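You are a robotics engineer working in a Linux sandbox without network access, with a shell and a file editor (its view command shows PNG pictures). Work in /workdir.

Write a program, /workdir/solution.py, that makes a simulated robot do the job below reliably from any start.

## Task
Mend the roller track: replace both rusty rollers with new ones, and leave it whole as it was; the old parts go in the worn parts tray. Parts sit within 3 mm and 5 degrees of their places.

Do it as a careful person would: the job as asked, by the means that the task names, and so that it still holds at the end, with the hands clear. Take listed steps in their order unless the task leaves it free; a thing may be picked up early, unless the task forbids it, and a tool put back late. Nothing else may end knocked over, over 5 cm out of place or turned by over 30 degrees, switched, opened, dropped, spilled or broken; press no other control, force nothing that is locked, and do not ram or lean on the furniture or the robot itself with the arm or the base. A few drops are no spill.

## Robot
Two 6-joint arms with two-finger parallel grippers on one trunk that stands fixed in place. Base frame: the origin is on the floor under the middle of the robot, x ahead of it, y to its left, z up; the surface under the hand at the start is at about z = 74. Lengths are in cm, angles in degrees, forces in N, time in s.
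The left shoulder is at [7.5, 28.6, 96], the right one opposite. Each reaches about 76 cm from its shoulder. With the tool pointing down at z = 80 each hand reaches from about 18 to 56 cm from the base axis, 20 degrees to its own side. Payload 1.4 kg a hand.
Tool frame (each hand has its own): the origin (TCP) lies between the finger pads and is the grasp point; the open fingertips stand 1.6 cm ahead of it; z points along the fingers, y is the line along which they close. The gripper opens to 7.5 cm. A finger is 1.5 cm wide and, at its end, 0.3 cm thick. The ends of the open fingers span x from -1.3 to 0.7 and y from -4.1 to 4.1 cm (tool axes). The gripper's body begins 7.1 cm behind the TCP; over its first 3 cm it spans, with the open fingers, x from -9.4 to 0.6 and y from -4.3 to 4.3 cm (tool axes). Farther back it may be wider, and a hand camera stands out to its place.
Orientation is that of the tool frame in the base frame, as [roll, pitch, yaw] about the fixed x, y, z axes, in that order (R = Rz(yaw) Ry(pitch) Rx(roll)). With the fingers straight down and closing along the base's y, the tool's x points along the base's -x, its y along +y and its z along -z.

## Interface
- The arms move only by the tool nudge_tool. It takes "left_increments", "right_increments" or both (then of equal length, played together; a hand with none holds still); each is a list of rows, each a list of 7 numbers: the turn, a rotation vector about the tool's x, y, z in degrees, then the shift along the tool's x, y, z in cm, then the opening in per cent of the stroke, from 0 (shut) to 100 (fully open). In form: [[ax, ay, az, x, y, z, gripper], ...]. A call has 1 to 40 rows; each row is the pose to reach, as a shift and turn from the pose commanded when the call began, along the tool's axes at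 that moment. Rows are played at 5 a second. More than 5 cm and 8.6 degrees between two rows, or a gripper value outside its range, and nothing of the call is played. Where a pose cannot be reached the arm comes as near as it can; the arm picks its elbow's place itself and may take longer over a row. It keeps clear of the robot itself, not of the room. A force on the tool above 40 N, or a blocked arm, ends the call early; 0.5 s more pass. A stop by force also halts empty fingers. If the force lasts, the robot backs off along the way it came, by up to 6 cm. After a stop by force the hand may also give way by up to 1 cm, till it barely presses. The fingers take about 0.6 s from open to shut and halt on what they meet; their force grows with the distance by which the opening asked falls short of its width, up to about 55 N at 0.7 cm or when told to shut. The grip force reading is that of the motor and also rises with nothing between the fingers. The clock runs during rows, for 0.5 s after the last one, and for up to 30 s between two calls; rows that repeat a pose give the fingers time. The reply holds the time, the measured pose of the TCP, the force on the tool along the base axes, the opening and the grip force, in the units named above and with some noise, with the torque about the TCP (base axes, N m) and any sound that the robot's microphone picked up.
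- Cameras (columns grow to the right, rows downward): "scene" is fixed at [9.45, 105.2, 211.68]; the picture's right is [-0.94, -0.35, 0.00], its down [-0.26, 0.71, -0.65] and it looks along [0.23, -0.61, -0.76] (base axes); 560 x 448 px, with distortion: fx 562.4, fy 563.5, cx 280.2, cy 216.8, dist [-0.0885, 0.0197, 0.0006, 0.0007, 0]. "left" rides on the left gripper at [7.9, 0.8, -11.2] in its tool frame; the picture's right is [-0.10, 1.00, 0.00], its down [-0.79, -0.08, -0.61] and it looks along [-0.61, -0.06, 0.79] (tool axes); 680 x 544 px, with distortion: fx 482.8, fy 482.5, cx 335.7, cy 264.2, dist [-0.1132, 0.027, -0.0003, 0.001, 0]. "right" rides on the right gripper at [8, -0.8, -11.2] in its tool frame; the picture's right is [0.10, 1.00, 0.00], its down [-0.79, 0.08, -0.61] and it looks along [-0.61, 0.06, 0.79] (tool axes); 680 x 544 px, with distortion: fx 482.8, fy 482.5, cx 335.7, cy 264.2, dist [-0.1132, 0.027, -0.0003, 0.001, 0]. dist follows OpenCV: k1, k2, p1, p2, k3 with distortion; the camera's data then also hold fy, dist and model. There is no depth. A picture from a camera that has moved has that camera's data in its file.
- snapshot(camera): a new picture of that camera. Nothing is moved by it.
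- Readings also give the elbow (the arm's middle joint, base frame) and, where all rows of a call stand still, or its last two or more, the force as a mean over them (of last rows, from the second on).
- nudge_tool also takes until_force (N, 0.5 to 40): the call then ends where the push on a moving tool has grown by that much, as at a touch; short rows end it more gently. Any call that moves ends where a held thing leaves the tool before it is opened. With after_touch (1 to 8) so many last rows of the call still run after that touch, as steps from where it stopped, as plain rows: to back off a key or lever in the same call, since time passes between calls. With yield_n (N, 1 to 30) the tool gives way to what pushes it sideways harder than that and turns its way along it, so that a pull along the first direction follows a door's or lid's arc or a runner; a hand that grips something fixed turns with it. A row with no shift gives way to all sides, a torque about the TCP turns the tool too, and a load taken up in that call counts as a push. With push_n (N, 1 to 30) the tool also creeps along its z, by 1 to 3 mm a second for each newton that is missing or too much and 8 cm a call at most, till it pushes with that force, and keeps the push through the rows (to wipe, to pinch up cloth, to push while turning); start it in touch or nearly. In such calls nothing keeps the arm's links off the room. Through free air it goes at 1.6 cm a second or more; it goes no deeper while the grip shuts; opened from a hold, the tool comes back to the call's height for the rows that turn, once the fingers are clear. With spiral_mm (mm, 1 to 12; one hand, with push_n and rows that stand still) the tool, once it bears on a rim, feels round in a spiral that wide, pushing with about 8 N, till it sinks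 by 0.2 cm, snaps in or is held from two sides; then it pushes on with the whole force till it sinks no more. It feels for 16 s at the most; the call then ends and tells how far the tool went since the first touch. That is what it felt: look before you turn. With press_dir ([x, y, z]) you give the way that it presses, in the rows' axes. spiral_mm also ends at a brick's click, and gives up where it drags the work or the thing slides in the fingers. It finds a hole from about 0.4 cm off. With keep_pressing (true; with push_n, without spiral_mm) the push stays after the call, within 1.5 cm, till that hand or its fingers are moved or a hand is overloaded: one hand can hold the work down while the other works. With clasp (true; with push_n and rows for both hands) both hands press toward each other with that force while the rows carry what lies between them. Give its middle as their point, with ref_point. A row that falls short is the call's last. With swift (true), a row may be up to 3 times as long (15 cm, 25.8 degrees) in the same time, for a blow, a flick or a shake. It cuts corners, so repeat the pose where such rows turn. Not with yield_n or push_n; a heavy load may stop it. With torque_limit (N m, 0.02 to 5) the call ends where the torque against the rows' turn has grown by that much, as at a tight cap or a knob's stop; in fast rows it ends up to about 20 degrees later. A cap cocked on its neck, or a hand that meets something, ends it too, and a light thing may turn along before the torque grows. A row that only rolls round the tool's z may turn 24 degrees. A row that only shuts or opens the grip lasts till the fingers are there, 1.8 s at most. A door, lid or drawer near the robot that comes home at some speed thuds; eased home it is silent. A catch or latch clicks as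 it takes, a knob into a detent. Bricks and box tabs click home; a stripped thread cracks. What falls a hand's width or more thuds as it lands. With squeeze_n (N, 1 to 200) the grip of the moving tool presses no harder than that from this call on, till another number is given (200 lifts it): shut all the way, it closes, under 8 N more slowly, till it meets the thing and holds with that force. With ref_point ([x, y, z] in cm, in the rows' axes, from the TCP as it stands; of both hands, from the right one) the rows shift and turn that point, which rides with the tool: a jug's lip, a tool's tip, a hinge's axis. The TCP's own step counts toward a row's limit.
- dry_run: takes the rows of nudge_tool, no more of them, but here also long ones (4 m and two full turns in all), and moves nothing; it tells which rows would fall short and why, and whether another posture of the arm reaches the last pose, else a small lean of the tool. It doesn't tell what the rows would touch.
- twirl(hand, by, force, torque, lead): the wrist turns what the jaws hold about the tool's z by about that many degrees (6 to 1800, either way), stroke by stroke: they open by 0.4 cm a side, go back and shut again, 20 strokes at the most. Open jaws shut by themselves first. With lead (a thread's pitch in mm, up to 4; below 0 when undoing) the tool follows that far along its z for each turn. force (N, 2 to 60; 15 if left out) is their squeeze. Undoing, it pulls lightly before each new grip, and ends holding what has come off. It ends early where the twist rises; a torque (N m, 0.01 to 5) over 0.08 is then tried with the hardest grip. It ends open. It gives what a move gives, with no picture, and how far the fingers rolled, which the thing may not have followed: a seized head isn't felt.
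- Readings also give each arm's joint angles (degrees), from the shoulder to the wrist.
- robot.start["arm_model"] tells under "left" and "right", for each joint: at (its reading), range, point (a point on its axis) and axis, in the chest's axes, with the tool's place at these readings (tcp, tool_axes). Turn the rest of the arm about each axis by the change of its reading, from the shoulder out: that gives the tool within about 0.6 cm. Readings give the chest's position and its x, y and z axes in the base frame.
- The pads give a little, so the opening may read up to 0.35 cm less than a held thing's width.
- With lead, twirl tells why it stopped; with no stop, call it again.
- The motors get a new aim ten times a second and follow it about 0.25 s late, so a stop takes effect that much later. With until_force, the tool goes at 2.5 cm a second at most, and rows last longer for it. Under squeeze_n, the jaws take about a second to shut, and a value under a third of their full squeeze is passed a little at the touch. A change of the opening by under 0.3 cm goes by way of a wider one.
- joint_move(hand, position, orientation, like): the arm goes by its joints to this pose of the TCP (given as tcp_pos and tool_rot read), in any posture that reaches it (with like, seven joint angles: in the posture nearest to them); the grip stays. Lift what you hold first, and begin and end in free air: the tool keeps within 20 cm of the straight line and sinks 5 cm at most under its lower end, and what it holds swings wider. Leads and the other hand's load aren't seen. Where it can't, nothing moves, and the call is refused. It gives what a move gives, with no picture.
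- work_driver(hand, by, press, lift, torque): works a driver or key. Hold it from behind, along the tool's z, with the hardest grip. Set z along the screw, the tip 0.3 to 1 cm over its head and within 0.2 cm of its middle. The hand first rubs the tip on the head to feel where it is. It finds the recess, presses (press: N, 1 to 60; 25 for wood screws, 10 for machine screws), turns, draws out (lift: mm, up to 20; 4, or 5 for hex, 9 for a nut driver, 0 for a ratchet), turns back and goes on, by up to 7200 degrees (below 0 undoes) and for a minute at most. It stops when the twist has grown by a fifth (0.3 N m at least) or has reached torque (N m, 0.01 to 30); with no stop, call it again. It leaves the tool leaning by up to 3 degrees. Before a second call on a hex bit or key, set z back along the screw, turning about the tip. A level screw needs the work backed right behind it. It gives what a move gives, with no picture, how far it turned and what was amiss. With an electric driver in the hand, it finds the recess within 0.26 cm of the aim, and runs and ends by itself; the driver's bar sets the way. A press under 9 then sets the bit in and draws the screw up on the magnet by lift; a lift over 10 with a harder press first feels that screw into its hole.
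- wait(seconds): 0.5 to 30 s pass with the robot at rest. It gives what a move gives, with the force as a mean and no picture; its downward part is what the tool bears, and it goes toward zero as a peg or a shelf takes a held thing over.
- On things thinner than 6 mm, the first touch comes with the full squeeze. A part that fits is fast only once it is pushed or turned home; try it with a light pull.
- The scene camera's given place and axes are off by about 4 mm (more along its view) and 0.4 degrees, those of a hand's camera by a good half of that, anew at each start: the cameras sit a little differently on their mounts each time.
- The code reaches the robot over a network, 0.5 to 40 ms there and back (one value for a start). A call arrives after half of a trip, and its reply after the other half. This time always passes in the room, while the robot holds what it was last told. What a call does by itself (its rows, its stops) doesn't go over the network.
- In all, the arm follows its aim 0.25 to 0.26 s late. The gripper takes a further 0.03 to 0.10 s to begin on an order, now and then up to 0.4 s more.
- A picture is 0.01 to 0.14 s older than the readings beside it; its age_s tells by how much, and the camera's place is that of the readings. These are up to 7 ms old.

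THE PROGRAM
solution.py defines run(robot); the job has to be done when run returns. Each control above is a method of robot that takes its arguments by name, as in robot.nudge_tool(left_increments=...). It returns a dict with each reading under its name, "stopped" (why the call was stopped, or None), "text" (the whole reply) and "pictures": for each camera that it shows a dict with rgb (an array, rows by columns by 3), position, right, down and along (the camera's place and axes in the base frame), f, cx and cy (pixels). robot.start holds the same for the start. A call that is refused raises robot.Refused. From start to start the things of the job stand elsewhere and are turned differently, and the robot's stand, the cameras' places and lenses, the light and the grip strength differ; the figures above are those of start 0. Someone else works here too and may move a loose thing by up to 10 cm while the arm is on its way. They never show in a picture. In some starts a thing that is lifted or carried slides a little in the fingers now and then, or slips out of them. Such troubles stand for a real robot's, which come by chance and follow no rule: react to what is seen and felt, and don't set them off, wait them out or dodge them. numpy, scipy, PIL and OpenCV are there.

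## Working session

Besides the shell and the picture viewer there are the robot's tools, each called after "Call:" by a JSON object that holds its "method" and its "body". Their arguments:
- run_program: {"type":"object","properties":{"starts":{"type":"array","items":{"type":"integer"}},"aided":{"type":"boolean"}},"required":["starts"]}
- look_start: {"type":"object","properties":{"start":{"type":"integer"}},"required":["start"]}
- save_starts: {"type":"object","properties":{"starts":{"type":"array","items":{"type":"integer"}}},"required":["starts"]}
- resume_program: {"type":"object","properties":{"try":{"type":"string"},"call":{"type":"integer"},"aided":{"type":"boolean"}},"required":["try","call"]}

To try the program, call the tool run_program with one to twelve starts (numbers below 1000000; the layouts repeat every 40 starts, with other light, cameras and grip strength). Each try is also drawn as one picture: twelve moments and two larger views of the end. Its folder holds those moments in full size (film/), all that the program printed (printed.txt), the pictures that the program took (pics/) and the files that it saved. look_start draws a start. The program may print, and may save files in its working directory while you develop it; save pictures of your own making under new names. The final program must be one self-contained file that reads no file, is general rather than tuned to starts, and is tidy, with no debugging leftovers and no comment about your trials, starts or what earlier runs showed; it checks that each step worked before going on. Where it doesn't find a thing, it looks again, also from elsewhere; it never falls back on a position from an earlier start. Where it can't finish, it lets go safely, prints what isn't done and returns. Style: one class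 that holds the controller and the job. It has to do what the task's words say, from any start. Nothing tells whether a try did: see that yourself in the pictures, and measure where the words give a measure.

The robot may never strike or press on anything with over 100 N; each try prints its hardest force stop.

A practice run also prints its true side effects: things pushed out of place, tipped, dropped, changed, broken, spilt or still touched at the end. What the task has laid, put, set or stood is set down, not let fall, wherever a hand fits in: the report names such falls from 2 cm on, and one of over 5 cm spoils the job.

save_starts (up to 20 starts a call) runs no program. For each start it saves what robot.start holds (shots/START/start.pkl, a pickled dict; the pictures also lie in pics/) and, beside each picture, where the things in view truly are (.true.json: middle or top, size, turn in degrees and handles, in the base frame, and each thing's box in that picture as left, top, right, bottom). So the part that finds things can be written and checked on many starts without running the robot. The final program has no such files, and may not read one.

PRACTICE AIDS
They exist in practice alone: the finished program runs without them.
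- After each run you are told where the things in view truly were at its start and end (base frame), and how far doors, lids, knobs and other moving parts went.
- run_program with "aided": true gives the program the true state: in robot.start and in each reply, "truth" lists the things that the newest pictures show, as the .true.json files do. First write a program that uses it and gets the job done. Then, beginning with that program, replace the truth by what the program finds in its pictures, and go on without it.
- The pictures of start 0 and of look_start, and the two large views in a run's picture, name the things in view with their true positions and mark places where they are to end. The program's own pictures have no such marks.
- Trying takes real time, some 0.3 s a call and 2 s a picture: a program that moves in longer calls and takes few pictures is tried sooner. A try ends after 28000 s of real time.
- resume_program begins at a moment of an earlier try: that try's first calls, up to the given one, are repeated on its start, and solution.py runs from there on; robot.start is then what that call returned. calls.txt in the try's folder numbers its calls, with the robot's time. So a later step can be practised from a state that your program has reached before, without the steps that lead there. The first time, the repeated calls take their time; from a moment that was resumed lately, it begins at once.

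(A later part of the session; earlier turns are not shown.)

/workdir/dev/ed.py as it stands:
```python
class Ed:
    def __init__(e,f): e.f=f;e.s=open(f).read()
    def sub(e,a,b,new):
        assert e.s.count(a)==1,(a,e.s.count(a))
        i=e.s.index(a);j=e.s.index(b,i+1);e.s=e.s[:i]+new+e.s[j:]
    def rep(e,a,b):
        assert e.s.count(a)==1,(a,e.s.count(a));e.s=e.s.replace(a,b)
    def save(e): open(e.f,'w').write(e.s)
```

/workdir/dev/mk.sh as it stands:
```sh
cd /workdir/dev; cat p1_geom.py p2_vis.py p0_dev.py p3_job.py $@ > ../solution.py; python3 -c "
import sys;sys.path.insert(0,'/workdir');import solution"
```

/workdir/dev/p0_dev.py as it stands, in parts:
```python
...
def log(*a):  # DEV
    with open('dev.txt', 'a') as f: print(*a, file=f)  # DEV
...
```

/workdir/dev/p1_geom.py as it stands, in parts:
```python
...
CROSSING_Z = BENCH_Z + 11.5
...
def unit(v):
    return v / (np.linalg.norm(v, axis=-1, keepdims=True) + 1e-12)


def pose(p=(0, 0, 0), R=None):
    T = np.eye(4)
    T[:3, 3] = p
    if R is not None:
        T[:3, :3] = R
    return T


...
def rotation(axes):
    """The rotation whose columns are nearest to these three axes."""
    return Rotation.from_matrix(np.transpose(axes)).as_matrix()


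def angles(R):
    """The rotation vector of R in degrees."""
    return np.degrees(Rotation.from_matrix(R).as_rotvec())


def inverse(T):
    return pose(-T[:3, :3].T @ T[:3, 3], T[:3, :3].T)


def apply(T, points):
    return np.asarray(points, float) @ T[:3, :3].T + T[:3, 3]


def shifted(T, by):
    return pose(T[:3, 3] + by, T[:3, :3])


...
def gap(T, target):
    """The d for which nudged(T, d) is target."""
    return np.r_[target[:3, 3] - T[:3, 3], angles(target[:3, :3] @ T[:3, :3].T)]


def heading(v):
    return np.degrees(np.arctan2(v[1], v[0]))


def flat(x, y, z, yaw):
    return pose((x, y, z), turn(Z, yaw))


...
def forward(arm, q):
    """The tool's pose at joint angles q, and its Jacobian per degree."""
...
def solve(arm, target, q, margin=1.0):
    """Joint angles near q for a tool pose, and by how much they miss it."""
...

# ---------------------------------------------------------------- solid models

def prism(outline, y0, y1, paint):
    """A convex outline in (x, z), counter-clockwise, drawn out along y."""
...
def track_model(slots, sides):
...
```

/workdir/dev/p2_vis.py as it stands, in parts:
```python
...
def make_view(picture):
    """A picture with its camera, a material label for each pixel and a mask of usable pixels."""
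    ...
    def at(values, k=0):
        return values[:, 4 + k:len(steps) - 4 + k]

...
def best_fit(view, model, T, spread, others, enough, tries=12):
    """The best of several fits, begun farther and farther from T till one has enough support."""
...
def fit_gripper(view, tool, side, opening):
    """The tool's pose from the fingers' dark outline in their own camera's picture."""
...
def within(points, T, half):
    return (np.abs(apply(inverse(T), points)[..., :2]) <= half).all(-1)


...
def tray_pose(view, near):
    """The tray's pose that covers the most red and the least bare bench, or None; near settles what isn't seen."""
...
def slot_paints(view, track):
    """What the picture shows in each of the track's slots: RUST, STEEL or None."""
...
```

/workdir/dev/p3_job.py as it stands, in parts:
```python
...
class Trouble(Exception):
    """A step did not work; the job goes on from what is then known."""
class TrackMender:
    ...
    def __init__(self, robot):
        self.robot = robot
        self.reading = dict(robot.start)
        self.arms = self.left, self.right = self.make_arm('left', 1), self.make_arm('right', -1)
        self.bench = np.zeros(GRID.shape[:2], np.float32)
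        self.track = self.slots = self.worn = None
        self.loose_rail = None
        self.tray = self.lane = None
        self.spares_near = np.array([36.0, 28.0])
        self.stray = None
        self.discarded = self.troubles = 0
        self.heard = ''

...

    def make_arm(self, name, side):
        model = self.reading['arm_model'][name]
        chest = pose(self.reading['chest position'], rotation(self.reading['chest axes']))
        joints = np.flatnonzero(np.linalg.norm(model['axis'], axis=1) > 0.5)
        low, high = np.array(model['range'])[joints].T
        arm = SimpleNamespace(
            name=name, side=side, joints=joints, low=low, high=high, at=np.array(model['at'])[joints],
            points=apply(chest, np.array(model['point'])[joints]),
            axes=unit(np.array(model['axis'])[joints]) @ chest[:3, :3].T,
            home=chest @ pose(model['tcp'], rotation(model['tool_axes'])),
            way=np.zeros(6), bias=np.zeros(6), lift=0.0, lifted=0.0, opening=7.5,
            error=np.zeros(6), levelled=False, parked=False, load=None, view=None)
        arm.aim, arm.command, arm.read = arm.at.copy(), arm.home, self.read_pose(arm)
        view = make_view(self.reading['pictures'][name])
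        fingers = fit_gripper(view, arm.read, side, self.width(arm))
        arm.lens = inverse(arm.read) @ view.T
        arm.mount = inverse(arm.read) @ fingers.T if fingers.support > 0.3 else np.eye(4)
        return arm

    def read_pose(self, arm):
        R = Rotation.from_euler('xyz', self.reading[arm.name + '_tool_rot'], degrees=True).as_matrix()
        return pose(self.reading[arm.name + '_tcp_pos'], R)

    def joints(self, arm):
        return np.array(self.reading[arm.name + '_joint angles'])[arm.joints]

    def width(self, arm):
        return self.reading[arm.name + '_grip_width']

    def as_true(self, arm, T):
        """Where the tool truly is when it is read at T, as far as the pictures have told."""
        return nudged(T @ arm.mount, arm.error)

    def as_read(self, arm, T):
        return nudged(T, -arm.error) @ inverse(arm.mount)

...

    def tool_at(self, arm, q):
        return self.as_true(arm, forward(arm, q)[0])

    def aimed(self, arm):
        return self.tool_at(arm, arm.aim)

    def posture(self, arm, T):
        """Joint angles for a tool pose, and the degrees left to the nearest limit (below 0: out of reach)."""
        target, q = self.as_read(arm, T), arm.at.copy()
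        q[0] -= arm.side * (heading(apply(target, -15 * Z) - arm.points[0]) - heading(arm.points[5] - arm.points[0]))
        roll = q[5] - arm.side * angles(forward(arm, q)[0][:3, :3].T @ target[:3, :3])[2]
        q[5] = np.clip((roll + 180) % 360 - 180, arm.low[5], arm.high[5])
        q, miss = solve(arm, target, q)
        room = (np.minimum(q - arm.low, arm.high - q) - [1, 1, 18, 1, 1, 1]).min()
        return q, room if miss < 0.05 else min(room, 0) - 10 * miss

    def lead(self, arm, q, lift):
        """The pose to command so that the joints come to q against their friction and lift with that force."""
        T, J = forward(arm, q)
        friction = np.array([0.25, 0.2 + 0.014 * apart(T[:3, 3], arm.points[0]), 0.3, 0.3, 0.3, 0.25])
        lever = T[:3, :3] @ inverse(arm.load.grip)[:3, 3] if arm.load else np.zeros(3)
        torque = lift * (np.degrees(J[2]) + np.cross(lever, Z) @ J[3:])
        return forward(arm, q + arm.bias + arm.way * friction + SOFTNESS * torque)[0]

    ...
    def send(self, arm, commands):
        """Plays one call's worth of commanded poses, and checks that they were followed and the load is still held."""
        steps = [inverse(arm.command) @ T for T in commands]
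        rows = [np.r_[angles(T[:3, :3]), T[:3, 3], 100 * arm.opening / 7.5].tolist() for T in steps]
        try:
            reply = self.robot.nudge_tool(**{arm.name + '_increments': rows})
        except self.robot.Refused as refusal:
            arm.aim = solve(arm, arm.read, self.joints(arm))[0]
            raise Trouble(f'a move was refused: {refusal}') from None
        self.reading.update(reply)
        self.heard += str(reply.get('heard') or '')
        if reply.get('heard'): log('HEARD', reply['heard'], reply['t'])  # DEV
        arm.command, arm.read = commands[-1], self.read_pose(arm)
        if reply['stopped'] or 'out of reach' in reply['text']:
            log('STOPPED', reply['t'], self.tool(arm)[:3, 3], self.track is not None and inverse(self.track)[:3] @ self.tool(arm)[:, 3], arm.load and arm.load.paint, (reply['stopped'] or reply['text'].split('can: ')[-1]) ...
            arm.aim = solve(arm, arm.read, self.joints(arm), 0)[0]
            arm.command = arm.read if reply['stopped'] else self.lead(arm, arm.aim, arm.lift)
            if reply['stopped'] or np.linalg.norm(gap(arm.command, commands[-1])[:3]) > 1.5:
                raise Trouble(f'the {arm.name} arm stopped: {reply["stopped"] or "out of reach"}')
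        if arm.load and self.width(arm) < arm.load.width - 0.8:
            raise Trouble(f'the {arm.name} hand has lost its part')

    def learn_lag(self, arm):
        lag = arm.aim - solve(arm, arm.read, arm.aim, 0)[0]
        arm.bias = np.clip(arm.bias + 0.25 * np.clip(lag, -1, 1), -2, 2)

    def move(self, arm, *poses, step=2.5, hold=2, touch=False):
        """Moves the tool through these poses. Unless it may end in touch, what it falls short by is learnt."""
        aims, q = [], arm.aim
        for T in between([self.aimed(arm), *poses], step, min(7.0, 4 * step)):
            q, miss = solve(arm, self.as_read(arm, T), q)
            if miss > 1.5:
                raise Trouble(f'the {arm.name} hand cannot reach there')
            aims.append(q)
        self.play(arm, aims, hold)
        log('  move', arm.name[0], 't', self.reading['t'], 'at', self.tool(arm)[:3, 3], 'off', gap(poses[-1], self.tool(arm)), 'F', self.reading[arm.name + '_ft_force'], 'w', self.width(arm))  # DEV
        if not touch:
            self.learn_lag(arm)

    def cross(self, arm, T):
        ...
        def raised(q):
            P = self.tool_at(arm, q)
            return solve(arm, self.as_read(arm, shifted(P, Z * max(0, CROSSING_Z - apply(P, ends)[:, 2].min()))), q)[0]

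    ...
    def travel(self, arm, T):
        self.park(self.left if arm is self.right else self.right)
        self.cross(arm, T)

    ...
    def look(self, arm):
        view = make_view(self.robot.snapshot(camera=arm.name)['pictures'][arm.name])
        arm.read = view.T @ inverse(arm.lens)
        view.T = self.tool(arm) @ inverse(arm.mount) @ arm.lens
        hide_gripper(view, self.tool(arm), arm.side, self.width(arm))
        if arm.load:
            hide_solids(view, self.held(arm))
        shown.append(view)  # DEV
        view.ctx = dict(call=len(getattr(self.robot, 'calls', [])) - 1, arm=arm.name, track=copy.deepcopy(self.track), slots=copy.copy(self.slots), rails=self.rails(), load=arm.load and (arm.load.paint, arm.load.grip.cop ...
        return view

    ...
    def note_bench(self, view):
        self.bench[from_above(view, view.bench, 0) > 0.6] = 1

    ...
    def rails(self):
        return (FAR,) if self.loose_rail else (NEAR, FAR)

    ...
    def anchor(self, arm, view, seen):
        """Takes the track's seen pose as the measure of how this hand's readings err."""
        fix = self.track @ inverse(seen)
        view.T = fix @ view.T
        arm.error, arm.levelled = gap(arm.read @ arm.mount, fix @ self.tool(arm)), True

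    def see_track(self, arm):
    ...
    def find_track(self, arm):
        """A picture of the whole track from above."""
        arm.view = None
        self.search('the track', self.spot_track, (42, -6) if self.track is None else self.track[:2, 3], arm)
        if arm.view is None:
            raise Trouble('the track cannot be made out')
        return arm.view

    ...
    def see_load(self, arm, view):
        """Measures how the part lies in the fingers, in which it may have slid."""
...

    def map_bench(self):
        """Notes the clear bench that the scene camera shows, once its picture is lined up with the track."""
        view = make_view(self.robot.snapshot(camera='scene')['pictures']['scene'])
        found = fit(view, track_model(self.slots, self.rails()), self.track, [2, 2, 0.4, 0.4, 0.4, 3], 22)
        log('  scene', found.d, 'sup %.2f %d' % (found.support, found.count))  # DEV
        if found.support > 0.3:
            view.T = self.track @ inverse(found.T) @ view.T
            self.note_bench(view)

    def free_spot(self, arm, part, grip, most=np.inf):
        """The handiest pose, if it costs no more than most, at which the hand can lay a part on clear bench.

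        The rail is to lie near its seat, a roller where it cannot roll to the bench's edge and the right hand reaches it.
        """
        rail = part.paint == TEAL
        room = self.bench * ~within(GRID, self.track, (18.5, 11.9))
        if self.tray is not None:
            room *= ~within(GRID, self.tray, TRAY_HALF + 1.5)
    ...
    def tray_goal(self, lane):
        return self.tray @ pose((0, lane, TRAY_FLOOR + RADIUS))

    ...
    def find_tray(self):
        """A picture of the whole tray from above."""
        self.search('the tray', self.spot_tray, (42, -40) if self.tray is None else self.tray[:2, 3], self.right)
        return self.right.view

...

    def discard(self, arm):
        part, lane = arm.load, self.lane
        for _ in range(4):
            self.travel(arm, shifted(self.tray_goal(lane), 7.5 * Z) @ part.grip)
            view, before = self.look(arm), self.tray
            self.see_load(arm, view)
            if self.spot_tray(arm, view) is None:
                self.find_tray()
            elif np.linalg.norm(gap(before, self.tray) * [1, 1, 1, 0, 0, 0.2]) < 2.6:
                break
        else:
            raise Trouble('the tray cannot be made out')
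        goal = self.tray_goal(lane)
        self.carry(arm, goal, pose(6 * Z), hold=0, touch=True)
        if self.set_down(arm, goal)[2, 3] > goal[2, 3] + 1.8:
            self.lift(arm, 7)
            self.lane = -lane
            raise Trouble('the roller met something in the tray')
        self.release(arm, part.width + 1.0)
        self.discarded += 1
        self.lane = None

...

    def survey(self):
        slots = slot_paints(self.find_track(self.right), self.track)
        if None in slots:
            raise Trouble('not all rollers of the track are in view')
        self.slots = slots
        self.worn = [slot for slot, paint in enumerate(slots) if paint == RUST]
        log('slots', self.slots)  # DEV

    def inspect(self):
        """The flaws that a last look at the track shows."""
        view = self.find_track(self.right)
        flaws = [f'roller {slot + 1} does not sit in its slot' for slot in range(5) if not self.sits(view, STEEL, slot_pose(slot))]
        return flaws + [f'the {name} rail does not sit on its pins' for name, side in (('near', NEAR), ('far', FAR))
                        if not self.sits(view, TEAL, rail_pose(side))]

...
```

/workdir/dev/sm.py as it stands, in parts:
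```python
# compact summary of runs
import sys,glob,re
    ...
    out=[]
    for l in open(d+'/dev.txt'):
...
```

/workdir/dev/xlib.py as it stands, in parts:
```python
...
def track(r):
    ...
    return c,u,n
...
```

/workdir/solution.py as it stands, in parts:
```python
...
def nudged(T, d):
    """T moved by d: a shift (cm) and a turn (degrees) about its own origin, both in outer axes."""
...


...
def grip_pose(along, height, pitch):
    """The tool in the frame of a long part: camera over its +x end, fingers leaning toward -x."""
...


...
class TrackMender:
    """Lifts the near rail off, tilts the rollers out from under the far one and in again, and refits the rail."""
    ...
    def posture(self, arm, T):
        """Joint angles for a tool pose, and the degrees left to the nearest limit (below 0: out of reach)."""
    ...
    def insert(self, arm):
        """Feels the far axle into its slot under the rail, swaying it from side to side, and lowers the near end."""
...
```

```bash
cd /workdir/dev; cp p3_job.py p3_011.py; cat > e33.py <<'E'
from ed import Ed
e=Ed('p3_job.py')
e.sub("    def make_arm(self, name, side):","    def width(self, arm):",'''    def make_arm(self, name, side):
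        """An arm's state and its two models: the one that the readings follow, and the real one that pictures correct."""
        model = self.reading['arm_model'][name]
        chest = pose(self.reading['chest position'], rotation(self.reading['chest axes']))
        joints = np.flatnonzero(np.linalg.norm(model['axis'], axis=1) > 0.5)
        low, high = np.array(model['range'])[joints].T
        links = dict(low=low, high=high, at=np.array(model['at'])[joints],
                     points=apply(chest, np.array(model['point'])[joints]),
                     axes=unit(np.array(model['axis'])[joints]) @ chest[:3, :3].T,
                     home=chest @ pose(model['tcp'], rotation(model['tool_axes'])))
        arm = SimpleNamespace(name=name, side=side, joints=joints, real=SimpleNamespace(**links), **links,
                              way=np.zeros(6), bias=np.zeros(6), lift=0.0, lifted=0.0, opening=7.5,
                              levelled=False, parked=False, load=None, view=None)
        arm.aim, arm.q, arm.command, read = arm.at, arm.at, arm.home, self.read_pose(arm)
        view = make_view(self.reading['pictures'][name])
        fingers = fit_gripper(view, read, side, self.width(arm))
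        tool = fingers.T if fingers.support > 0.3 else read
        arm.lens, arm.real.lens = inverse(read) @ view.T, inverse(tool) @ view.T
        arm.real.home = arm.home @ inverse(read) @ tool
        return arm

    def read_pose(self, arm):
        R = Rotation.from_euler('xyz', self.reading[arm.name + '_tool_rot'], degrees=True).as_matrix()
        return pose(self.reading[arm.name + '_tcp_pos'], R)

''')
e.sub("    def as_true(self, arm, T):","    def aimed(self, arm):",'''    def tool_at(self, arm, q):
        return forward(arm.real, q)[0]

    def tool(self, arm):
        return self.tool_at(arm, arm.q)

''')
e.rep('''        target, q = self.as_read(arm, T), arm.at.copy()
        q[0] -= arm.side * (heading(apply(target, -15 * Z) - arm.points[0])''','''        q = arm.at.copy()
        q[0] -= arm.side * (heading(apply(T, -15 * Z) - arm.points[0])''')
e.rep("angles(forward(arm, q)[0][:3, :3].T @ target[:3, :3])[2]","angles(self.tool_at(arm, q)[:3, :3].T @ T[:3, :3])[2]")
e.rep("q, miss = solve(arm, target, q)","q, miss = solve(arm.real, T, q)")
e.rep("            arm.aim = solve(arm, arm.read, self.joints(arm))[0]\n","            arm.aim = arm.q\n")
e.rep("        arm.command, arm.read = commands[-1], self.read_pose(arm)\n",
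"        arm.command = commands[-1]\n        arm.q = solve(arm, self.read_pose(arm), np.array(reply[arm.name + '_joint angles'])[arm.joints], -9)[0]\n")
e.rep('''            arm.aim = solve(arm, arm.read, self.joints(arm), 0)[0]
            arm.command = arm.read if reply['stopped'] else self.lead(arm, arm.aim, arm.lift)''','''            arm.aim = arm.q
            arm.command = self.read_pose(arm) if reply['stopped'] else self.lead(arm, arm.aim, arm.lift)''')
e.rep('''        lag = arm.aim - solve(arm, arm.read, arm.aim, 0)[0]
        arm.bias = np.clip(arm.bias + 0.25 * np.clip(lag, -1, 1), -2, 2)''','''        arm.bias = np.clip(arm.bias + 0.25 * np.clip(arm.aim - arm.q, -1, 1), -2, 2)''')
e.rep("q, miss = solve(arm, self.as_read(arm, T), q)","q, miss = solve(arm.real, T, q)")
e.rep("return solve(arm, self.as_read(arm, shifted(P, Z * max(0, CROSSING_Z - apply(P, ends)[:, 2].min()))), q)[0]",
      "return solve(arm.real, shifted(P, Z * max(0, CROSSING_Z - apply(P, ends)[:, 2].min())), q)[0]")
e.rep('''        arm.read = view.T @ inverse(arm.lens)
        view.T = self.tool(arm) @ inverse(arm.mount) @ arm.lens
''','''        arm.q = solve(arm, view.T @ inverse(arm.lens), arm.q, -9)[0]
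        view.T = self.tool(arm) @ arm.real.lens
''')
e.rep('''        fix = self.track @ inverse(seen)
        view.T = fix @ view.T
        arm.error, arm.levelled = gap(arm.read @ arm.mount, fix @ self.tool(arm)), True
''','''        view.T, arm.levelled = self.track @ inverse(seen) @ view.T, True
        calibrate(arm.real, arm.q, view.T @ inverse(arm.real.lens))
''')
e.sub("    def map_bench(self):","    def free_spot(",'''    def overview(self):
        """The scene camera's picture, and the track's pose in it."""
        view = make_view(self.robot.snapshot(camera='scene')['pictures']['scene'])
        spread = np.array([2, 2, 0.4, 0.4, 0.4, 4])
        found = best_fit(view, track_model(self.slots, self.rails()), self.track, spread, (), 0.45, 5)
        log('  scene', gap(self.track, found.T), 'sup %.2f %d' % (found.support, found.count))  # DEV
        return view, found.T if found.support > 0.3 else None

    def map_bench(self):
        """Notes the clear bench that the scene camera shows, once its picture is lined up with the track."""
        view, seen = self.overview()
        if seen is not None:
            view.T = self.track @ inverse(seen) @ view.T
            self.note_bench(view)

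''')
e.sub("    def survey(self):","        self.worn = ",'''    def survey(self):
        """Finds the track and its rusty rollers; the scene camera tells its heading better than a hand's does."""
        view = self.find_track(self.right)
        slots = slot_paints(view, self.track)
        if None in slots:
            raise Trouble('not all rollers of the track are in view')
        self.slots = slots
        seen, from_afar = self.track, self.overview()[1]
        if from_afar is not None:
            self.track = flat(*seen[:3, 3], heading(from_afar[:3, 0]))
            self.anchor(self.right, view, seen)
            self.bench[:] = 0
            self.note_bench(view)
''')
e.sub("    def discard(self, arm):","        goal = self.tray_goal(lane)\n",'''    def hover_over_tray(self, arm, lane):
        """Brings the held roller over its lane, and tells whether the tray is still there."""
        self.travel(arm, shifted(self.tray_goal(lane), 7.5 * Z) @ arm.load.grip)
        view = self.look(arm)
        self.see_load(arm, view)
        seen = tray_pose(view, self.tray)
        if seen is None or not within(seen[:3, 3], self.tray, (4.5, 2.6)):
            return False
        self.tray = self.tray @ pose(apply(inverse(self.tray), seen[:3, 3]) * Y)
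        return True

    def discard(self, arm):
        part, lane = arm.load, self.lane
        if not self.hover_over_tray(arm, lane):
            self.find_tray()
            self.hover_over_tray(arm, lane)
''')
e.save()
e=Ed('p1_geom.py')
e.rep('''

# ---------------------------------------------------------------- solid models''','''

def calibrate(arm, q, tool):
    """Makes the model give this tool pose at q, by the zeros of its wrist's joints and a shift of the whole."""
    for _ in range(3):
        T, J = forward(arm, q)
        arm.at = arm.at - np.r_[0, 0, 0, np.linalg.lstsq(J[3:, 3:], gap(T, tool)[3:], rcond=0.1)[0]]
    shift = tool[:3, 3] - forward(arm, q)[0][:3, 3]
    arm.points, arm.home = arm.points + shift, shifted(arm.home, shift)


# ---------------------------------------------------------------- solid models''')
e.save()
E
python3 e33.py && sh mk.sh && grep -n "arm.read\|as_read\|as_true\|mount\|self.joints\|arm.error" p3_job.py; python3 - <<'E'
import pickle,glob
st,calls=pickle.load(open('/workdir/runs/010_start14/log.pkl','rb'))
print(st['arm_model']['right']['range'])
print([k for k in calls[0][2]])
print(set(tuple(k for k in c[2] if 'joint' in k) for c in calls if c[0]=='nudge_tool'))
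E
```

```text
[[-148.0, 173.0], [-88.0, 118.0], [0.0, 0.0], [2.0, 175.0], [-88.0, 88.0], [2.0, 178.0], [-118.0, 118.0]]
['stopped', 'text', 't', 'left_tcp_pos', 'left_tool_rot', 'left_ft_force', 'left_mean force', 'left_torque', 'left_grip_width', 'left_finger_force', 'left_joint angles', 'left_elbow', 'right_tcp_pos', 'right_tool_rot', 'right_ft_force', 'right_mean force', 'right_torque', 'right_grip_width', 'right_finger_force', 'right_joint angles', 'right_elbow', "left joints allow a turn about the tool's z of", 'chest position', 'chest axes', 'pictures']
{('left_joint angles', 'right_joint angles', "right joints allow a turn about the tool's z of"), ('left_joint angles', 'right_joint angles', "left joints allow a turn about the tool's z of")}
```

```bash
cd /workdir/dev; python3 - <<'E'
import pickle,sys,numpy as np
sys.path.insert(0,'/workdir')
import solution as S
S.log=lambda *a:None
st,calls=pickle.load(open('/workdir/runs/010_start14/log.pkl','rb'))
class R: start=st
m=S.TrackMender(R)
a=m.right
P=S.nudged(m.tool(a),np.array([.5,-.3,.2,4,-3,5]))
S.calibrate(a.real,a.q,P)
print(S.gap(m.tool(a),P),a.real.at-a.at,a.real.points[0]-a.points[0])
print(m.posture(a,S.flat(40,-20,85,170)@S.grip_pose(0,0,20)))
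E
```

```text
[ 0.  0.  0.  0.  0. -0.] [0.   0.   0.   4.61 1.78 4.95] [-0.84 -1.44  0.38]
(array([ 19.33,  19.4 , 112.32,  35.34, 101.47,  32.76]), np.float64(44.67800453945799))
```

Call:
{"method": "run_program", "body": {"starts": [6,14,16,18,23,24,25,26,27,28,29,30]}}

```text
start 6: the program ran to its end; ended at 331 s after 157 calls; force stops 0; side effects: none; picture: runs/012_start6/film.png
truly, at the start (base frame, cm): track frame middle [36.0, -6.0, 77.0], turned -74.0 degrees; track roller middle [32.3, 6.6, 77.8], turned -74.0 degrees; track roller middle [34.3, 31.8, 76.8], turned -7.0 degrees; track roller middle [36.0, -6.0, 77.8], turned -74.0 degrees; track roller middle [40.9, 31.1, 76.8], turned -7.0 degrees; track roller middle [39.8, -18.7, 77.8], turned -74.0 degrees; guide rail middle [27.5, -8.5, 79.8], turned -74.0 degrees; guide rail middle [44.5, -3.5, 79.8], turned -74.0 degrees; rusty roller middle [34.2, 0.3, 77.8], turned -74.0 degrees; rusty roller middle [37.9, -12.4, 77.8], turned -74.0 degrees; worn parts tray top [35.9, -40.9, 74.4], turned -108.0 degrees; roller rest middle [44.2, 30.7, 75.6], turned -7.0 degrees; worn parts tray middle [35.9, -40.9, 76.0], turned -108.0 degrees; leaflet middle [69.4, -13.8, 87.3], turned -82.0 degrees
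truly, at the end (base frame, cm): track frame middle [36.0, -6.0, 77.0], turned -74.0 degrees; track roller middle [32.3, 6.6, 77.8], turned -74.0 degrees; track roller middle [37.9, -12.4, 77.8], turned 106.0 degrees; track roller middle [36.0, -6.1, 77.8], turned -74.0 degrees; track roller middle [34.2, 0.4, 77.8], turned -74.0 degrees; track roller middle [39.8, -18.7, 77.8], turned -74.0 degrees; guide rail middle [27.5, -8.5, 79.8], turned -74.0 degrees; guide rail middle [44.5, -3.5, 79.8], turned -74.0 degrees; rusty roller middle [33.7, -44.2, 76.4], turned -108.0 degrees; rusty roller middle [36.1, -37.6, 76.4], turned -108.0 degrees; worn parts tray top [35.9, -40.9, 74.4], turned -108.0 degrees; worn parts tray middle [35.9, -40.9, 76.0], turned -108.0 degrees; roller rest middle [44.1, 30.7, 75.6], turned -6.0 degrees
The track is mended and the rusty rollers are in the tray.
END 330.5 46 0

start 14: the simulator could not run this start; take another

start 16: the program ran to its end; ended at 362 s after 173 calls; force stops 0; side effects: none; picture: runs/012_start16/film.png
truly, at the start (base frame, cm): track frame middle [35.4, -12.5, 77.0], turned -78.0 degrees; track roller middle [32.7, 0.4, 77.8], turned -78.0 degrees; track roller middle [30.4, 19.9, 76.8], turned 0.0 degrees; track roller middle [35.4, -12.5, 77.8], turned -78.0 degrees; track roller middle [37.0, 19.8, 76.8], turned 0.0 degrees; track roller middle [38.2, -25.4, 77.8], turned -78.0 degrees; guide rail middle [26.8, -14.3, 79.8], turned -78.0 degrees; guide rail middle [44.1, -10.7, 79.8], turned -78.0 degrees; rusty roller middle [34.1, -6.0, 77.8], turned -78.0 degrees; rusty roller middle [36.8, -19.0, 77.8], turned -78.0 degrees; worn parts tray top [31.1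, -48.5, 74.4], turned -90.0 degrees; roller rest middle [40.4, 19.8, 75.6], turned 0.0 degrees; worn parts tray middle [31.1, -48.5, 76.0], turned -90.0 degrees; leaflet middle [67.0, -16.7, 87.3], turned -107.0 degrees
truly, at the end (base frame, cm): track frame middle [35.4, -12.5, 77.0], turned -78.0 degrees; track roller middle [32.7, 0.4, 77.8], turned -78.0 degrees; track roller middle [36.9, -19.0, 77.8], turned -78.0 degrees; track roller middle [35.5, -12.6, 77.8], turned -78.0 degrees; track roller middle [34.1, -6.1, 77.8], turned -78.0 degrees; track roller middle [38.2, -25.5, 77.8], turned -78.0 degrees; guide rail middle [26.8, -14.3, 79.8], turned -78.0 degrees; guide rail middle [44.1, -10.7, 79.8], turned -78.0 degrees; rusty roller middle [30.3, -52.2, 76.4], turned -90.0 degrees; rusty roller middle [30.5, -45.0, 76.4], turned -90.0 degrees; worn parts tray top [31.1, -48.5, 74.4], turned -90.0 degrees; worn parts tray middle [31.1, -48.5, 76.0], turned -90.0 degrees; roller rest middle [40.4, 19.6, 75.6], turned 0.0 degrees
Trouble: the right arm stopped: out of reach
The track is mended and the rusty rollers are in the tray.
END 362.4 51 1

start 18: the simulator could not run this start; take another

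start 23: the program ran to its end; ended at 265 s after 142 calls; force stops 0; side effects: none; picture: runs/012_start23/film.png
truly, at the start (base frame, cm): track frame middle [42.2, 0.6, 77.0], turned -77.0 degrees; track roller middle [39.2, 13.5, 77.8], turned -77.0 degrees; track roller middle [39.2, 40.7, 76.8], turned -20.0 degrees; track roller middle [42.2, 0.6, 77.8], turned -77.0 degrees; track roller middle [45.4, 38.5, 76.8], turned -20.0 degrees; track roller middle [45.3, -12.2, 77.8], turned -77.0 degrees; guide rail middle [33.6, -1.4, 79.8], turned -77.0 degrees; guide rail middle [50.8, 2.7, 79.8], turned -77.0 degrees; rusty roller middle [40.7, 7.1, 77.8], turned -77.0 degrees; rusty roller middle [43.7, -5.8, 77.8], turned -77.0 degrees; worn parts tray top [54.8, -34.1, 74.4], turned -90.0 degrees; roller rest middle [48.6, 37.3, 75.6], turned -20.0 degrees; worn parts tray middle [54.8, -34.1, 76.0], turned -90.0 degrees; leaflet middle [71.5, -1.0, 87.3], turned -103.0 degrees
truly, at the end (base frame, cm): track frame middle [42.2, 0.6, 77.0], turned -77.0 degrees; track roller middle [39.2, 13.4, 77.8], turned -77.0 degrees; track roller middle [40.8, 7.1, 77.8], turned -77.0 degrees; track roller middle [42.2, 0.6, 77.8], turned -77.0 degrees; track roller middle [43.8, -5.7, 77.8], turned -77.0 degrees; track roller middle [45.3, -12.3, 77.8], turned -77.0 degrees; guide rail middle [33.6, -1.4, 79.8], turned -77.0 degrees; guide rail middle [50.8, 2.7, 79.8], turned -77.0 degrees; rusty roller middle [54.3, -38.3, 76.4], turned -90.0 degrees; rusty roller middle [54.6, -31.7, 76.4], turned -91.0 degrees; roller rest middle [48.0, 37.4, 75.6], turned -20.0 degrees; worn parts tray middle [54.9, -34.3, 76.0], turned -90.0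 degrees
Trouble: the left arm stopped: stopped in row 7 (left hand): the held thing left the tool; the commanded pose is now the measured one
The track is mended and the rusty rollers are in the tray.
END 265.5 42 1

start 24: the program ran to its end; ended at 313 s after 161 calls; force stops 0; side effects: none; picture: runs/012_start24/film.png
truly, at the start (base frame, cm): track frame middle [51.4, -5.3, 77.0], turned -91.0 degrees; track roller middle [51.6, 7.9, 77.8], turned -91.0 degrees; track roller middle [43.3, 30.9, 76.8], turned -10.0 degrees; track roller middle [51.4, -5.3, 77.8], turned -91.0 degrees; track roller middle [49.8, 29.7, 76.8], turned -10.0 degrees; track roller middle [51.2, -18.5, 77.8], turned -91.0 degrees; guide rail middle [42.5, -5.2, 79.8], turned -91.0 degrees; guide rail middle [60.2, -5.4, 79.8], turned -91.0 degrees; rusty roller middle [51.5, 1.3, 77.8], turned -91.0 degrees; rusty roller middle [51.3, -11.9, 77.8], turned -91.0 degrees; worn parts tray top [45.3, -42.0, 74.4], turned -94.0 degrees; roller rest middle [53.2, 29.1, 75.6], turned -10.0 degrees; worn parts tray middle [45.3, -42.0, 76.0], turned -94.0 degrees
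truly, at the end (base frame, cm): track frame middle [51.4, -5.3, 77.0], turned -91.0 degrees; track roller middle [51.6, 7.9, 77.8], turned -91.0 degrees; track roller middle [51.4, -12.0, 77.8], turned 89.0 degrees; track roller middle [51.4, -5.3, 77.8], turned -91.0 degrees; track roller middle [51.5, 1.3, 77.8], turned -91.0 degrees; track roller middle [51.2, -18.5, 77.8], turned -91.0 degrees; guide rail middle [42.5, -5.2, 79.8], turned -91.0 degrees; guide rail middle [60.2, -5.4, 79.8], turned -91.0 degrees; rusty roller middle [44.3, -45.5, 76.4], turned -93.0 degrees; rusty roller middle [44.8, -38.8, 76.4], turned -94.0 degrees; worn parts tray top [45.3, -42.0, 74.4], turned -94.0 degrees; worn parts tray middle [45.3, -42.0, 76.0], turned -94.0 degrees; roller rest middle [52.8, 29.2, 75.6], turned -10.0 degrees
Trouble: the part is not where it was
The track is mended and the rusty rollers are in the tray.
END 313.4 47 1

start 25: the simulator could not run this start; take another

start 26: the program ran to its end; ended at 297 s after 153 calls; force stops 0; side effects: none; picture: runs/012_start26/film.png
truly, at the start (base frame, cm): track frame middle [51.0, -5.4, 77.0], turned -86.0 degrees; track roller middle [50.0, 7.8, 77.8], turned -86.0 degrees; track roller middle [42.9, 25.0, 76.8], turned 19.0 degrees; track roller middle [51.0, -5.4, 77.8], turned -86.0 degrees; track roller middle [49.1, 27.2, 76.8], turned 19.0 degrees; track roller middle [52.1, -18.5, 77.8], turned -86.0 degrees; guide rail middle [42.2, -6.1, 79.8], turned -86.0 degrees; guide rail middle [59.9, -4.7, 79.8], turned -86.0 degrees; rusty roller middle [50.5, 1.2, 77.8], turned -86.0 degrees; rusty roller middle [51.6, -11.9, 77.8], turned -86.0 degrees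; worn parts tray top [53.0, -37.3, 74.4], turned -83.0 degrees; roller rest middle [52.3, 28.3, 75.6], turned 19.0 degrees; worn parts tray middle [53.0, -37.3, 76.0], turned -83.0 degrees
truly, at the end (base frame, cm): track frame middle [51.0, -5.4, 77.0], turned -86.0 degrees; track roller middle [50.0, 7.7, 77.8], turned -86.0 degrees; track roller middle [51.7, -12.0, 77.8], turned 94.0 degrees; track roller middle [51.0, -5.4, 77.8], turned -86.0 degrees; track roller middle [50.6, 1.2, 77.8], turned 95.0 degrees; track roller middle [52.1, -18.6, 77.8], turned -86.0 degrees; guide rail middle [42.2, -6.1, 79.8], turned -86.0 degrees; guide rail middle [59.9, -4.7, 79.8], turned -86.0 degrees; rusty roller middle [52.9, -41.3, 76.4], turned -84.0 degrees; rusty roller middle [52.0, -34.2, 76.4], turned -81.0 degrees; worn parts tray middle [53.0, -37.3, 76.0], turned -83.0 degrees; roller rest middle [51.7, 28.2, 75.6], turned 19.0 degrees
The track is mended and the rusty rollers are in the tray.
END 296.6 44 0

start 27: the program ran to its end; ended at 306 s after 157 calls; force stops 0; side effects: none; picture: runs/012_start27/film.png
truly, at the start (base frame, cm): track frame middle [46.0, -13.0, 77.0], turned -54.0 degrees; track roller middle [38.2, -2.3, 77.8], turned -54.0 degrees; track roller middle [33.5, 20.1, 76.8], turned -2.0 degrees; track roller middle [46.0, -13.0, 77.8], turned -54.0 degrees; track roller middle [40.1, 19.8, 76.8], turned -2.0 degrees; track roller middle [53.7, -23.7, 77.8], turned -54.0 degrees; guide rail middle [38.8, -18.2, 79.8], turned -54.0 degrees; guide rail middle [53.1, -7.9, 79.8], turned -54.0 degrees; rusty roller middle [42.1, -7.7, 77.8], turned -54.0 degrees; rusty roller middle [49.8,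 -18.4, 77.8], turned -54.0 degrees; worn parts tray top [48.1, -44.8, 74.4], turned -85.0 degrees; roller rest middle [43.5, 19.7, 75.6], turned -2.0 degrees; worn parts tray middle [48.1, -44.8, 76.0], turned -85.0 degrees
truly, at the end (base frame, cm): track frame middle [46.0, -13.0, 77.0], turned -54.0 degrees; track roller middle [38.3, -2.4, 77.8], turned -54.0 degrees; track roller middle [49.9, -18.3, 77.8], turned -54.0 degrees; track roller middle [46.0, -13.1, 77.8], turned -54.0 degrees; track roller middle [42.0, -7.7, 77.8], turned -54.0 degrees; track roller middle [53.7, -23.8, 77.8], turned -54.0 degrees; guide rail middle [38.8, -18.2, 79.8], turned 126.0 degrees; guide rail middle [53.1, -7.9, 79.8], turned -54.0 degrees; rusty roller middle [48.7, -48.6, 76.4], turned -84.0 degrees; rusty roller middle [47.3, -41.7, 76.4], turned -84.0 degrees; worn parts tray top [48.1, -44.8, 74.4], turned -85.0 degrees; worn parts tray middle [48.1, -44.8, 76.0], turned -85.0 degrees; roller rest middle [43.1, 19.6, 75.6], turned -2.0 degrees
The track is mended and the rusty rollers are in the tray.
END 305.7 46 0

start 28: the program ran to its end; ended at 334 s after 168 calls; force stops 0; side effects: none; picture: runs/012_start28/film.png
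truly, at the start (base frame, cm): track frame middle [50.6, -8.7, 77.0], turned -72.0 degrees; track roller middle [46.6, 3.9, 77.8], turned -72.0 degrees; track roller middle [37.0, 23.1, 76.8], turned -3.0 degrees; track roller middle [50.6, -8.7, 77.8], turned -72.0 degrees; track roller middle [43.6, 22.8, 76.8], turned -3.0 degrees; track roller middle [54.6, -21.3, 77.8], turned -72.0 degrees; guide rail middle [42.1, -11.4, 79.8], turned -72.0 degrees; guide rail middle [59.0, -6.0, 79.8], turned -72.0 degrees; rusty roller middle [48.6, -2.4, 77.8], turned -72.0 degrees; rusty roller middle [52.6, -15.0, 77.8], turned -72.0 degrees; worn parts tray top [47.5, -41.9, 74.4], turned -75.0 degrees; worn parts tray middle [47.5, -41.9, 76.0], turned -75.0 degrees; roller rest middle [47.0, 22.6, 75.6], turned -3.0 degrees
truly, at the end (base frame, cm): track frame middle [50.6, -8.7, 77.0], turned -72.0 degrees; track roller middle [46.6, 3.8, 77.8], turned -72.0 degrees; track roller middle [52.5, -15.1, 77.8], turned 108.0 degrees; track roller middle [50.6, -8.8, 77.8], turned -72.0 degrees; track roller middle [48.7, -2.4, 77.8], turned 107.0 degrees; track roller middle [54.6, -21.3, 77.8], turned -72.0 degrees; guide rail middle [42.1, -11.4, 79.8], turned -73.0 degrees; guide rail middle [59.0, -6.0, 79.8], turned -72.0 degrees; rusty roller middle [47.5, -45.8, 76.4], turned -75.0 degrees; rusty roller middle [46.3, -38.7, 76.4], turned -75.0 degrees; worn parts tray top [47.5, -41.9, 74.4], turned -75.0 degrees; worn parts tray middle [47.5, -41.9, 76.0], turned -75.0 degrees; roller rest middle [46.3, 22.7, 75.6], turned -2.0 degrees
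Trouble: the left arm stopped: stopped in row 7 (left hand): the held thing left the tool; the commanded pose is now the measured one
The track is mended and the rusty rollers are in the tray.
END 333.6 50 1

start 29: the program ran to its end; ended at 314 s after 163 calls; force stops 0; side effects: none; picture: runs/012_start29/film.png
truly, at the start (base frame, cm): track frame middle [54.6, -13.5, 77.0], turned -95.0 degrees; track roller middle [55.7, -0.3, 77.8], turned -95.0 degrees; track roller middle [36.9, 21.1, 76.8], turned 1.0 degrees; track roller middle [54.6, -13.5, 77.8], turned -95.0 degrees; track roller middle [43.5, 21.3, 76.8], turned 1.0 degrees; track roller middle [53.4, -26.6, 77.8], turned -95.0 degrees; guide rail middle [45.8, -12.7, 79.8], turned -95.0 degrees; guide rail middle [63.4, -14.3, 79.8], turned -95.0 degrees; rusty roller middle [55.2, -6.9, 77.8], turned -95.0 degrees; rusty roller middle [54.0, -20.1, 77.8], turned -95.0 degrees; worn parts tray top [50.0, -44.2, 74.4], turned -80.0 degrees; worn parts tray middle [50.0, -44.2, 76.0], turned -80.0 degrees; roller rest middle [46.9, 21.4, 75.6], turned 1.0 degrees
truly, at the end (base frame, cm): track frame middle [54.6, -13.5, 77.0], turned -95.0 degrees; track roller middle [55.7, -0.4, 77.8], turned -95.0 degrees; track roller middle [55.2, -6.9, 77.8], turned -95.0 degrees; track roller middle [54.6, -13.5, 77.8], turned -95.0 degrees; track roller middle [54.1, -20.0, 77.8], turned -95.0 degrees; track roller middle [53.4, -26.7, 77.8], turned -95.0 degrees; guide rail middle [45.8, -12.7, 79.8], turned -95.0 degrees; guide rail middle [63.4, -14.3, 79.8], turned -95.0 degrees; rusty roller middle [49.7, -47.9, 76.4], turned -81.0 degrees; rusty roller middle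 [48.9, -41.2, 76.4], turned -82.0 degrees; worn parts tray top [50.0, -44.2, 74.4], turned -80.0 degrees; worn parts tray middle [50.0, -44.2, 76.0], turned -80.0 degrees; roller rest middle [46.7, 21.2, 75.6], turned 2.0 degrees
The track is mended and the rusty rollers are in the tray.
END 314.1 49 0

start 30: the program ran to its end; ended at 338 s after 161 calls; force stops 0; side effects: none; picture: runs/012_start30/film.png
truly, at the start (base frame, cm): track frame middle [35.8, -10.7, 77.0], turned -55.0 degrees; track roller middle [28.3, 0.1, 77.8], turned -55.0 degrees; track roller middle [24.1, 20.5, 76.8], turned 10.0 degrees; track roller middle [35.8, -10.7, 77.8], turned -55.0 degrees; track roller middle [30.6, 21.7, 76.8], turned 10.0 degrees; track roller middle [43.3, -21.5, 77.8], turned -55.0 degrees; guide rail middle [28.5, -15.8, 79.8], turned -55.0 degrees; guide rail middle [43.1, -5.6, 79.8], turned -55.0 degrees; rusty roller middle [32.0, -5.3, 77.8], turned -55.0 degrees; rusty roller middle [39.6, -16.1, 77.8], turned -55.0 degrees; worn parts tray top [37.6, -47.0, 74.4], turned -119.0 degrees; roller rest middle [33.9, 22.3, 75.6], turned 10.0 degrees; worn parts tray middle [37.6, -47.0, 76.0], turned -119.0 degrees; leaflet middle [72.1, -11.8, 87.3], turned -92.0 degrees
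truly, at the end (base frame, cm): track frame middle [35.8, -10.7, 77.0], turned -55.0 degrees; track roller middle [28.3, 0.1, 77.8], turned -55.0 degrees; track roller middle [32.1, -5.3, 77.8], turned -55.0 degrees; track roller middle [35.8, -10.7, 77.8], turned -55.0 degrees; track roller middle [39.6, -16.1, 77.8], turned 125.0 degrees; track roller middle [43.4, -21.6, 77.8], turned -55.0 degrees; guide rail middle [28.5, -15.8, 79.8], turned 125.0 degrees; guide rail middle [43.1, -5.6, 79.8], turned -55.0 degrees; rusty roller middle [35.5, -50.4, 76.4], turned -118.0 degrees; rusty roller middle [38.3, -44.1, 76.4], turned -117.0 degrees; worn parts tray top [37.6, -47.0, 74.4], turned -119.0 degrees; worn parts tray middle [37.6, -47.0, 76.0], turned -119.0 degrees; roller rest middle [33.4, 22.0, 75.6], turned 11.0 degrees
The track is mended and the rusty rollers are in the tray.
END 337.9 47 0
```

```bash
cd /workdir/dev; ls ../runs | grep 012; ls ../runs/012_start14 ../runs/012_start18 ../runs/012_start25 2>&1 | head -20; python3 sm.py 012_start6 012_start16 012_start23 012_start24 012_start26 012_start27 012_start28 012_start29 012_start30
```

```text
012_start14
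012_start16
012_start18
012_start23
012_start24
012_start25
012_start26
012_start27
012_start28
012_start29
012_start30
012_start6
../runs/012_start14:
dev.txt
pics
printed.txt
solution.py

../runs/012_start18:
dev.txt
pics
printed.txt
solution.py

../runs/012_start25:
dev.txt
pics
printed.txt
solution.py
012_start6  rT20[pop](lay 12,17) rR30 rR25 lS30(lay -28,-2) rS20+= lS30+= rT20.[snap].
012_start16  rT20[pop](lay -0,17) rR12 rR12 lS30(lay -30,-5) rS12 STOPPED 194.6 [23.73 17.3  78.74] [-30.56  -5.75   4.74] None row 3 (row 3: the arm would meet the robot's body; short by 0.9 cm and 0.0 degrees) !the right arm stopped: out of reach!  rS25+= rS12+= rT20..[snap].
012_start23  rT20[pop](lay 5,-16) rR30 rR30 lS30 STOPPED 138.0 [42.86 37.48 86.81] [-35.95   9.92  12.81] 7 stopped in row 7 (left hand): the held thing left the tool; the commanded pose is now the !the left arm stopped: stopped in row 7 (!  lS30+= lS30+= rT20.[snap].
012_start24  rT20[pop](lay 4,-16) rR35 rR30 lS30(lay -20,-17) rS30+= lS30+= rT20 !the part is not where it was!  rT20.[snap].
012_start26  rT20[pop](lay -0,-17) rR30 rR30 lS30(lay -25,-16) rS35+= lS30+= rT20.[snap].
012_start27  rT20[pop](lay 3,-22) rR30 rR30 rS30+= lS30(lay -36,6) rS30+= rT20.[snap].
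012_start28  rT20[pop](lay -0,-16) rR30 rR30 lS30(lay -38,-7) rS35+= lS30 STOPPED 233.2 [45.08 20.75 87.16] [-29.67   3.63  13.16] 7 stopped in row 7 (left hand): the held thing left the tool; the commanded pose is now the !the left arm stopped: stopped in row 7 (!  lS30+= rT20[snap].
012_start29  rT20[pop](lay 0,-17) rR35 rR30? lS30(lay -18,-23) rS30+= rS35+= rT20.[snap].
012_start30  rT14[pop](lay 36,-1) rR30 rR30 lS30(lay -3,21) rS30+= rS20+= rT14x.[snap].
```

```bash
cd /workdir/runs; for s in 14 18 25; do echo == $s; wc -l 012_start$s/dev.txt; tail -4 012_start$s/dev.txt | cut -c1-200; cat 012_start$s/printed.txt; ls 012_start$s/pics | wc -l; done; grep -B8 -A12 "STOPPED" 012_start23/dev.txt | cut -c1-170;  grep -B3 -A8 "STOPPED" 012_start28/dev.txt | cut -c1-170; grep -B6 -A3 TROUBLE 012_start24/dev.txt | cut -c1-170; free -m
```

```text
== 14
200 012_start14/dev.txt
PICK left 7 [50.94 35.75 76.6 ] -105.02018871326524 [0.  0.  0.3] -29.999999999999996
  move l t 232.3 at [50.99 35.91 84.34] off [ 0.05  0.15 -0.06 -0.11 -0.01 -0.08] F [-1.0, -0.5, 0.8] w 6.19
  part 35 [50.79 36.09 76.8 ] [-0.15  0.33  0.2  -0.43  0.11  0.16] sup 0.96 69 [0.2  0.01 0.08 0.01 1.2  0.21]
  move l t 233.7 at [50.86 36.17 80.71] off [ 0.07  0.08  0.01 -0.13  0.23 -0.09] F [-0.2, 0.1, 0.1] w 6.19
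Trouble: the right arm stopped: stopped in row 7 (right hand): the held thing left the tool; the commanded pose is now the measured one
84
== 18
186 012_start18/dev.txt
  move l t 230.7 at [30.28  2.22 81.03] off [-0.11 -0.04  0.02 -0.13  0.2  -0.08] F [0.3, -0.6, -2.2] w 3.94
  track 36 [-0.08 -0.03 -0.01  0.07 -0.09  0.15] sup 0.88 351
  load 36 [-0.21 -0.01  0.33] -24.6 sup 0.93 77 [0.04 0.01 0.02 0.01 0.14 0.08]
  tips [  0.06   6.51   4.66  -0.04 -11.21   8.82]
84
== 25
161 012_start25/dev.txt
search a roller 30 [47.71 25.04] [47.8  25.11 76.32]
option 1 left 12.0
PICK left 7 [47.8  25.11 76.32] 104.86718593212797 [0.  0.  0.3] -29.999999999999996
  move l t 209.8 at [47.96 25.08 84.23] off [ 0.17 -0.03  0.11 -0.15 -0.39  0.11] F [-1.0, -0.8, 1.5] w 6.21
74
option 3 left 12.0
PICK left 7 [38.45 40.91 76.52] -109.07276333014697 [0.  0.  0.3] -29.999999999999996
  move l t 129.7 at [38.51 40.84 84.36] off [ 0.05 -0.07  0.04  0.11  0.32 -0.45] F [-0.6, 0.3, 2.2] w 6.19
  part 18 [38.59 40.86 76.75] [ 0.14 -0.05  0.23 -0.01  0.   -0.14] sup 0.96 70 [0.2  0.02 0.08 0.01 1.19 0.22]
  move l t 131.2 at [38.52 40.79 80.57] off [-0.07 -0.07 -0.08  0.03 -0.03 -0.01] F [-1.0, -0.2, 0.0] w 6.19
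  part 19 [38.64 40.91 76.74] [ 0.04  0.05 -0.02  0.06 -0.02  0.06] sup 0.96 69 [0.21 0.01 0.04 0.01 0.55 0.13]
  move l t 133.0 at [38.64 41.03 76.96] off [ 0.01  0.12 -0.08  0.11 -0.22  0.22] F [-0.1, 0.3, 0.7] w 6.19
  move l t 136.1 at [38.67 40.9  80.03] off [ 0.04 -0.01 -0.01  0.02 -0.2   0.22] F [-0.1, 0.0, -3.2] w 3.94
STOPPED 138.0 [42.86 37.48 86.81] [-35.95   9.92  12.81] 7 stopped in row 7 (left hand): the held thing left the tool; the commanded pose is now the 
TROUBLE the left arm stopped: stopped in row 7 (left hand): the held thing left the tool; the commanded pose is now the measured one
  move l t 140.4 at [34.58 30.79 97.77] off [-0.23  0.42  0.32  0.18 -0.34  0.22] F [-0.1, -0.5, -0.3] w 7.51
  part 20 [68.01 19.75 76.61] [-0.99 -0.25  0.01 -0.42  4.98 -9.85] sup 0.38 54 [0.62 0.1  0.42 0.01 0.6  0.32]
  part 20 [44.84 38.7  76.53] [-0.16 -0.8  -0.07  0.85 -0.28 -1.21] sup 0.89 155 [0.09 0.06 0.14 0.01 0.48 0.24]
  part 20 [38.66 40.92 76.56] [ 0.16 -0.08 -0.04  0.83 -0.27 -1.49] sup 0.86 143 [0.09 0.03 0.14 0.01 0.47 0.16]
  part 20 [64.33 17.02 76.65] [ 0.33 -1.48  0.05 -1.18  3.23  2.25] sup 0.42 29 [0.78 0.35 0.57 0.01 2.91 2.11]
  part 20 [43.88 35.87 76.36] [ 0.38  1.37 -0.24  1.07 -0.35 -1.42] sup 0.52 90 [0.1  0.08 0.19 0.01 0.73 0.37]
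search a roller 20 [42.85 37.45] [44.84 38.7  76.53]
option 3 left 12.0
PICK left 7 [44.84 38.7  76.53] -109.2108078663341 [0.  0.  0.3] -29.999999999999996
  move l t 144.1 at [44.92 38.44 84.5 ] off [ 0.08 -0.26  0.17 -0.02 -0.27 -0.07] F [-1.1, 0.2, 0.9] w 6.19
  part 21 [44.75 38.85 76.75] [-0.08  0.14  0.22 -0.17  0.05  0.39] sup 0.99 72 [0.21 0.01 0.08 0.01 1.21 0.21]
  part 35 [43.58 22.92 76.47] [-0.02 -0.19 -0.03 -0.37  0.03 -0.25] sup 1.00 73 [0.21 0.01 0.04 0.01 0.52 0.12]
  move l t 228.2 at [43.6  22.8  76.82] off [ 0.01 -0.12  0.05  0.12 -0.17 -0.18] F [-0.6, 1.0, 0.6] w 6.2
  move l t 231.4 at [43.55 22.82 79.68] off [-0.03 -0.09 -0.08  0.04  0.11 -0.23] F [-0.6, -0.2, -3.5] w 3.93
STOPPED 233.2 [45.08 20.75 87.16] [-29.67   3.63  13.16] 7 stopped in row 7 (left hand): the held thing left the tool; the commanded pose is now the 
TROUBLE the left arm stopped: stopped in row 7 (left hand): the held thing left the tool; the commanded pose is now the measured one
  move l t 237.6 at [38.15 18.9  99.19] off [-0.18  0.04  0.19 -0.38 -0.47 -0.21] F [1.0, 0.6, -0.1] w 7.49
  part 36 [43.81 22.98 77.07] [-0.19 -0.02  0.47 -2.02 -0.07 -2.33] sup 0.88 138 [0.03 0.06 0.15 0.01 1.22 0.53]
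  part 36 [42.5  2.  76.6] [0. 0. 0. 0. 0. 0.] sup 0.00 0 [1.3  1.3  0.78 0.01 3.9  3.9 ]
  part 36 [43.72 20.78 76.25] [-0.28  3.28 -0.35 -0.55  0.01 -1.84] sup 0.36 58 [0.03 0.08 0.18 0.01 1.96 0.91]
search a roller 36 [45.03 20.9 ] [43.81 22.98 77.07]
option 1 left 12.0
PICK left 7 [43.81 22.98 77.07] 89.66991895658212 [0.  0.  0.3] -29.999999999999996
search the rail 38 [34.88 -9.45] [35.18 -9.79 75.12]
PICK right 1 [35.18 -9.79 75.12] -100.40066370901465 [3.7 0.  0.9] -20.0
  move r t 261.6 at [ 34.12 -13.38  83.22] off [-0.41  0.06 -0.27 -0.    0.14 -0.24] F [-0.4, 0.2, 0.0] w 4.2
  part 39 [35.37 -9.65 75.03] [ 0.19  0.15 -0.09  0.46  0.79 -0.3 ] sup 0.93 97 [0.23 0.05 0.14 2.65 0.45 0.08]
  move r t 263.7 at [ 34.58 -13.43  79.25] off [-0.13 -0.13 -0.23 -0.16  0.15 -0.22] F [-0.4, 1.0, -0.2] w 4.2
  part 40 [33.97 -4.4  75.47] [-1.41  5.24  0.44 -0.52 -4.41 -0.25] sup 0.58 111 [0.34 0.04 0.1  1.08 0.34 0.12]
TROUBLE the part is not where it was
  move r t 268.9 at [ 34.64 -13.36  85.62] off [-0.07 -0.06  0.14  0.06  0.3  -0.14] F [0.0, -0.3, -0.4] w 5.7
  move r t 271.2 at [ 30.71 -19.28  97.46] off [-0.09  0.06  0.01  0.14 -0.16  0.31] F [-0.7, 0.2, -0.5] w 7.5
  part 41 [34.07 -3.32 74.94] [ 0.07 -0.32 -0.26  0.64 -1.77 -0.7 ] sup 0.98 206 [0.22 0.02 0.3  0.58 0.64 0.07]
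               total        used        free      shared  buff/cache   available
Mem:            3984         354        3165          13         693        3630
Swap:              0           0           0
```

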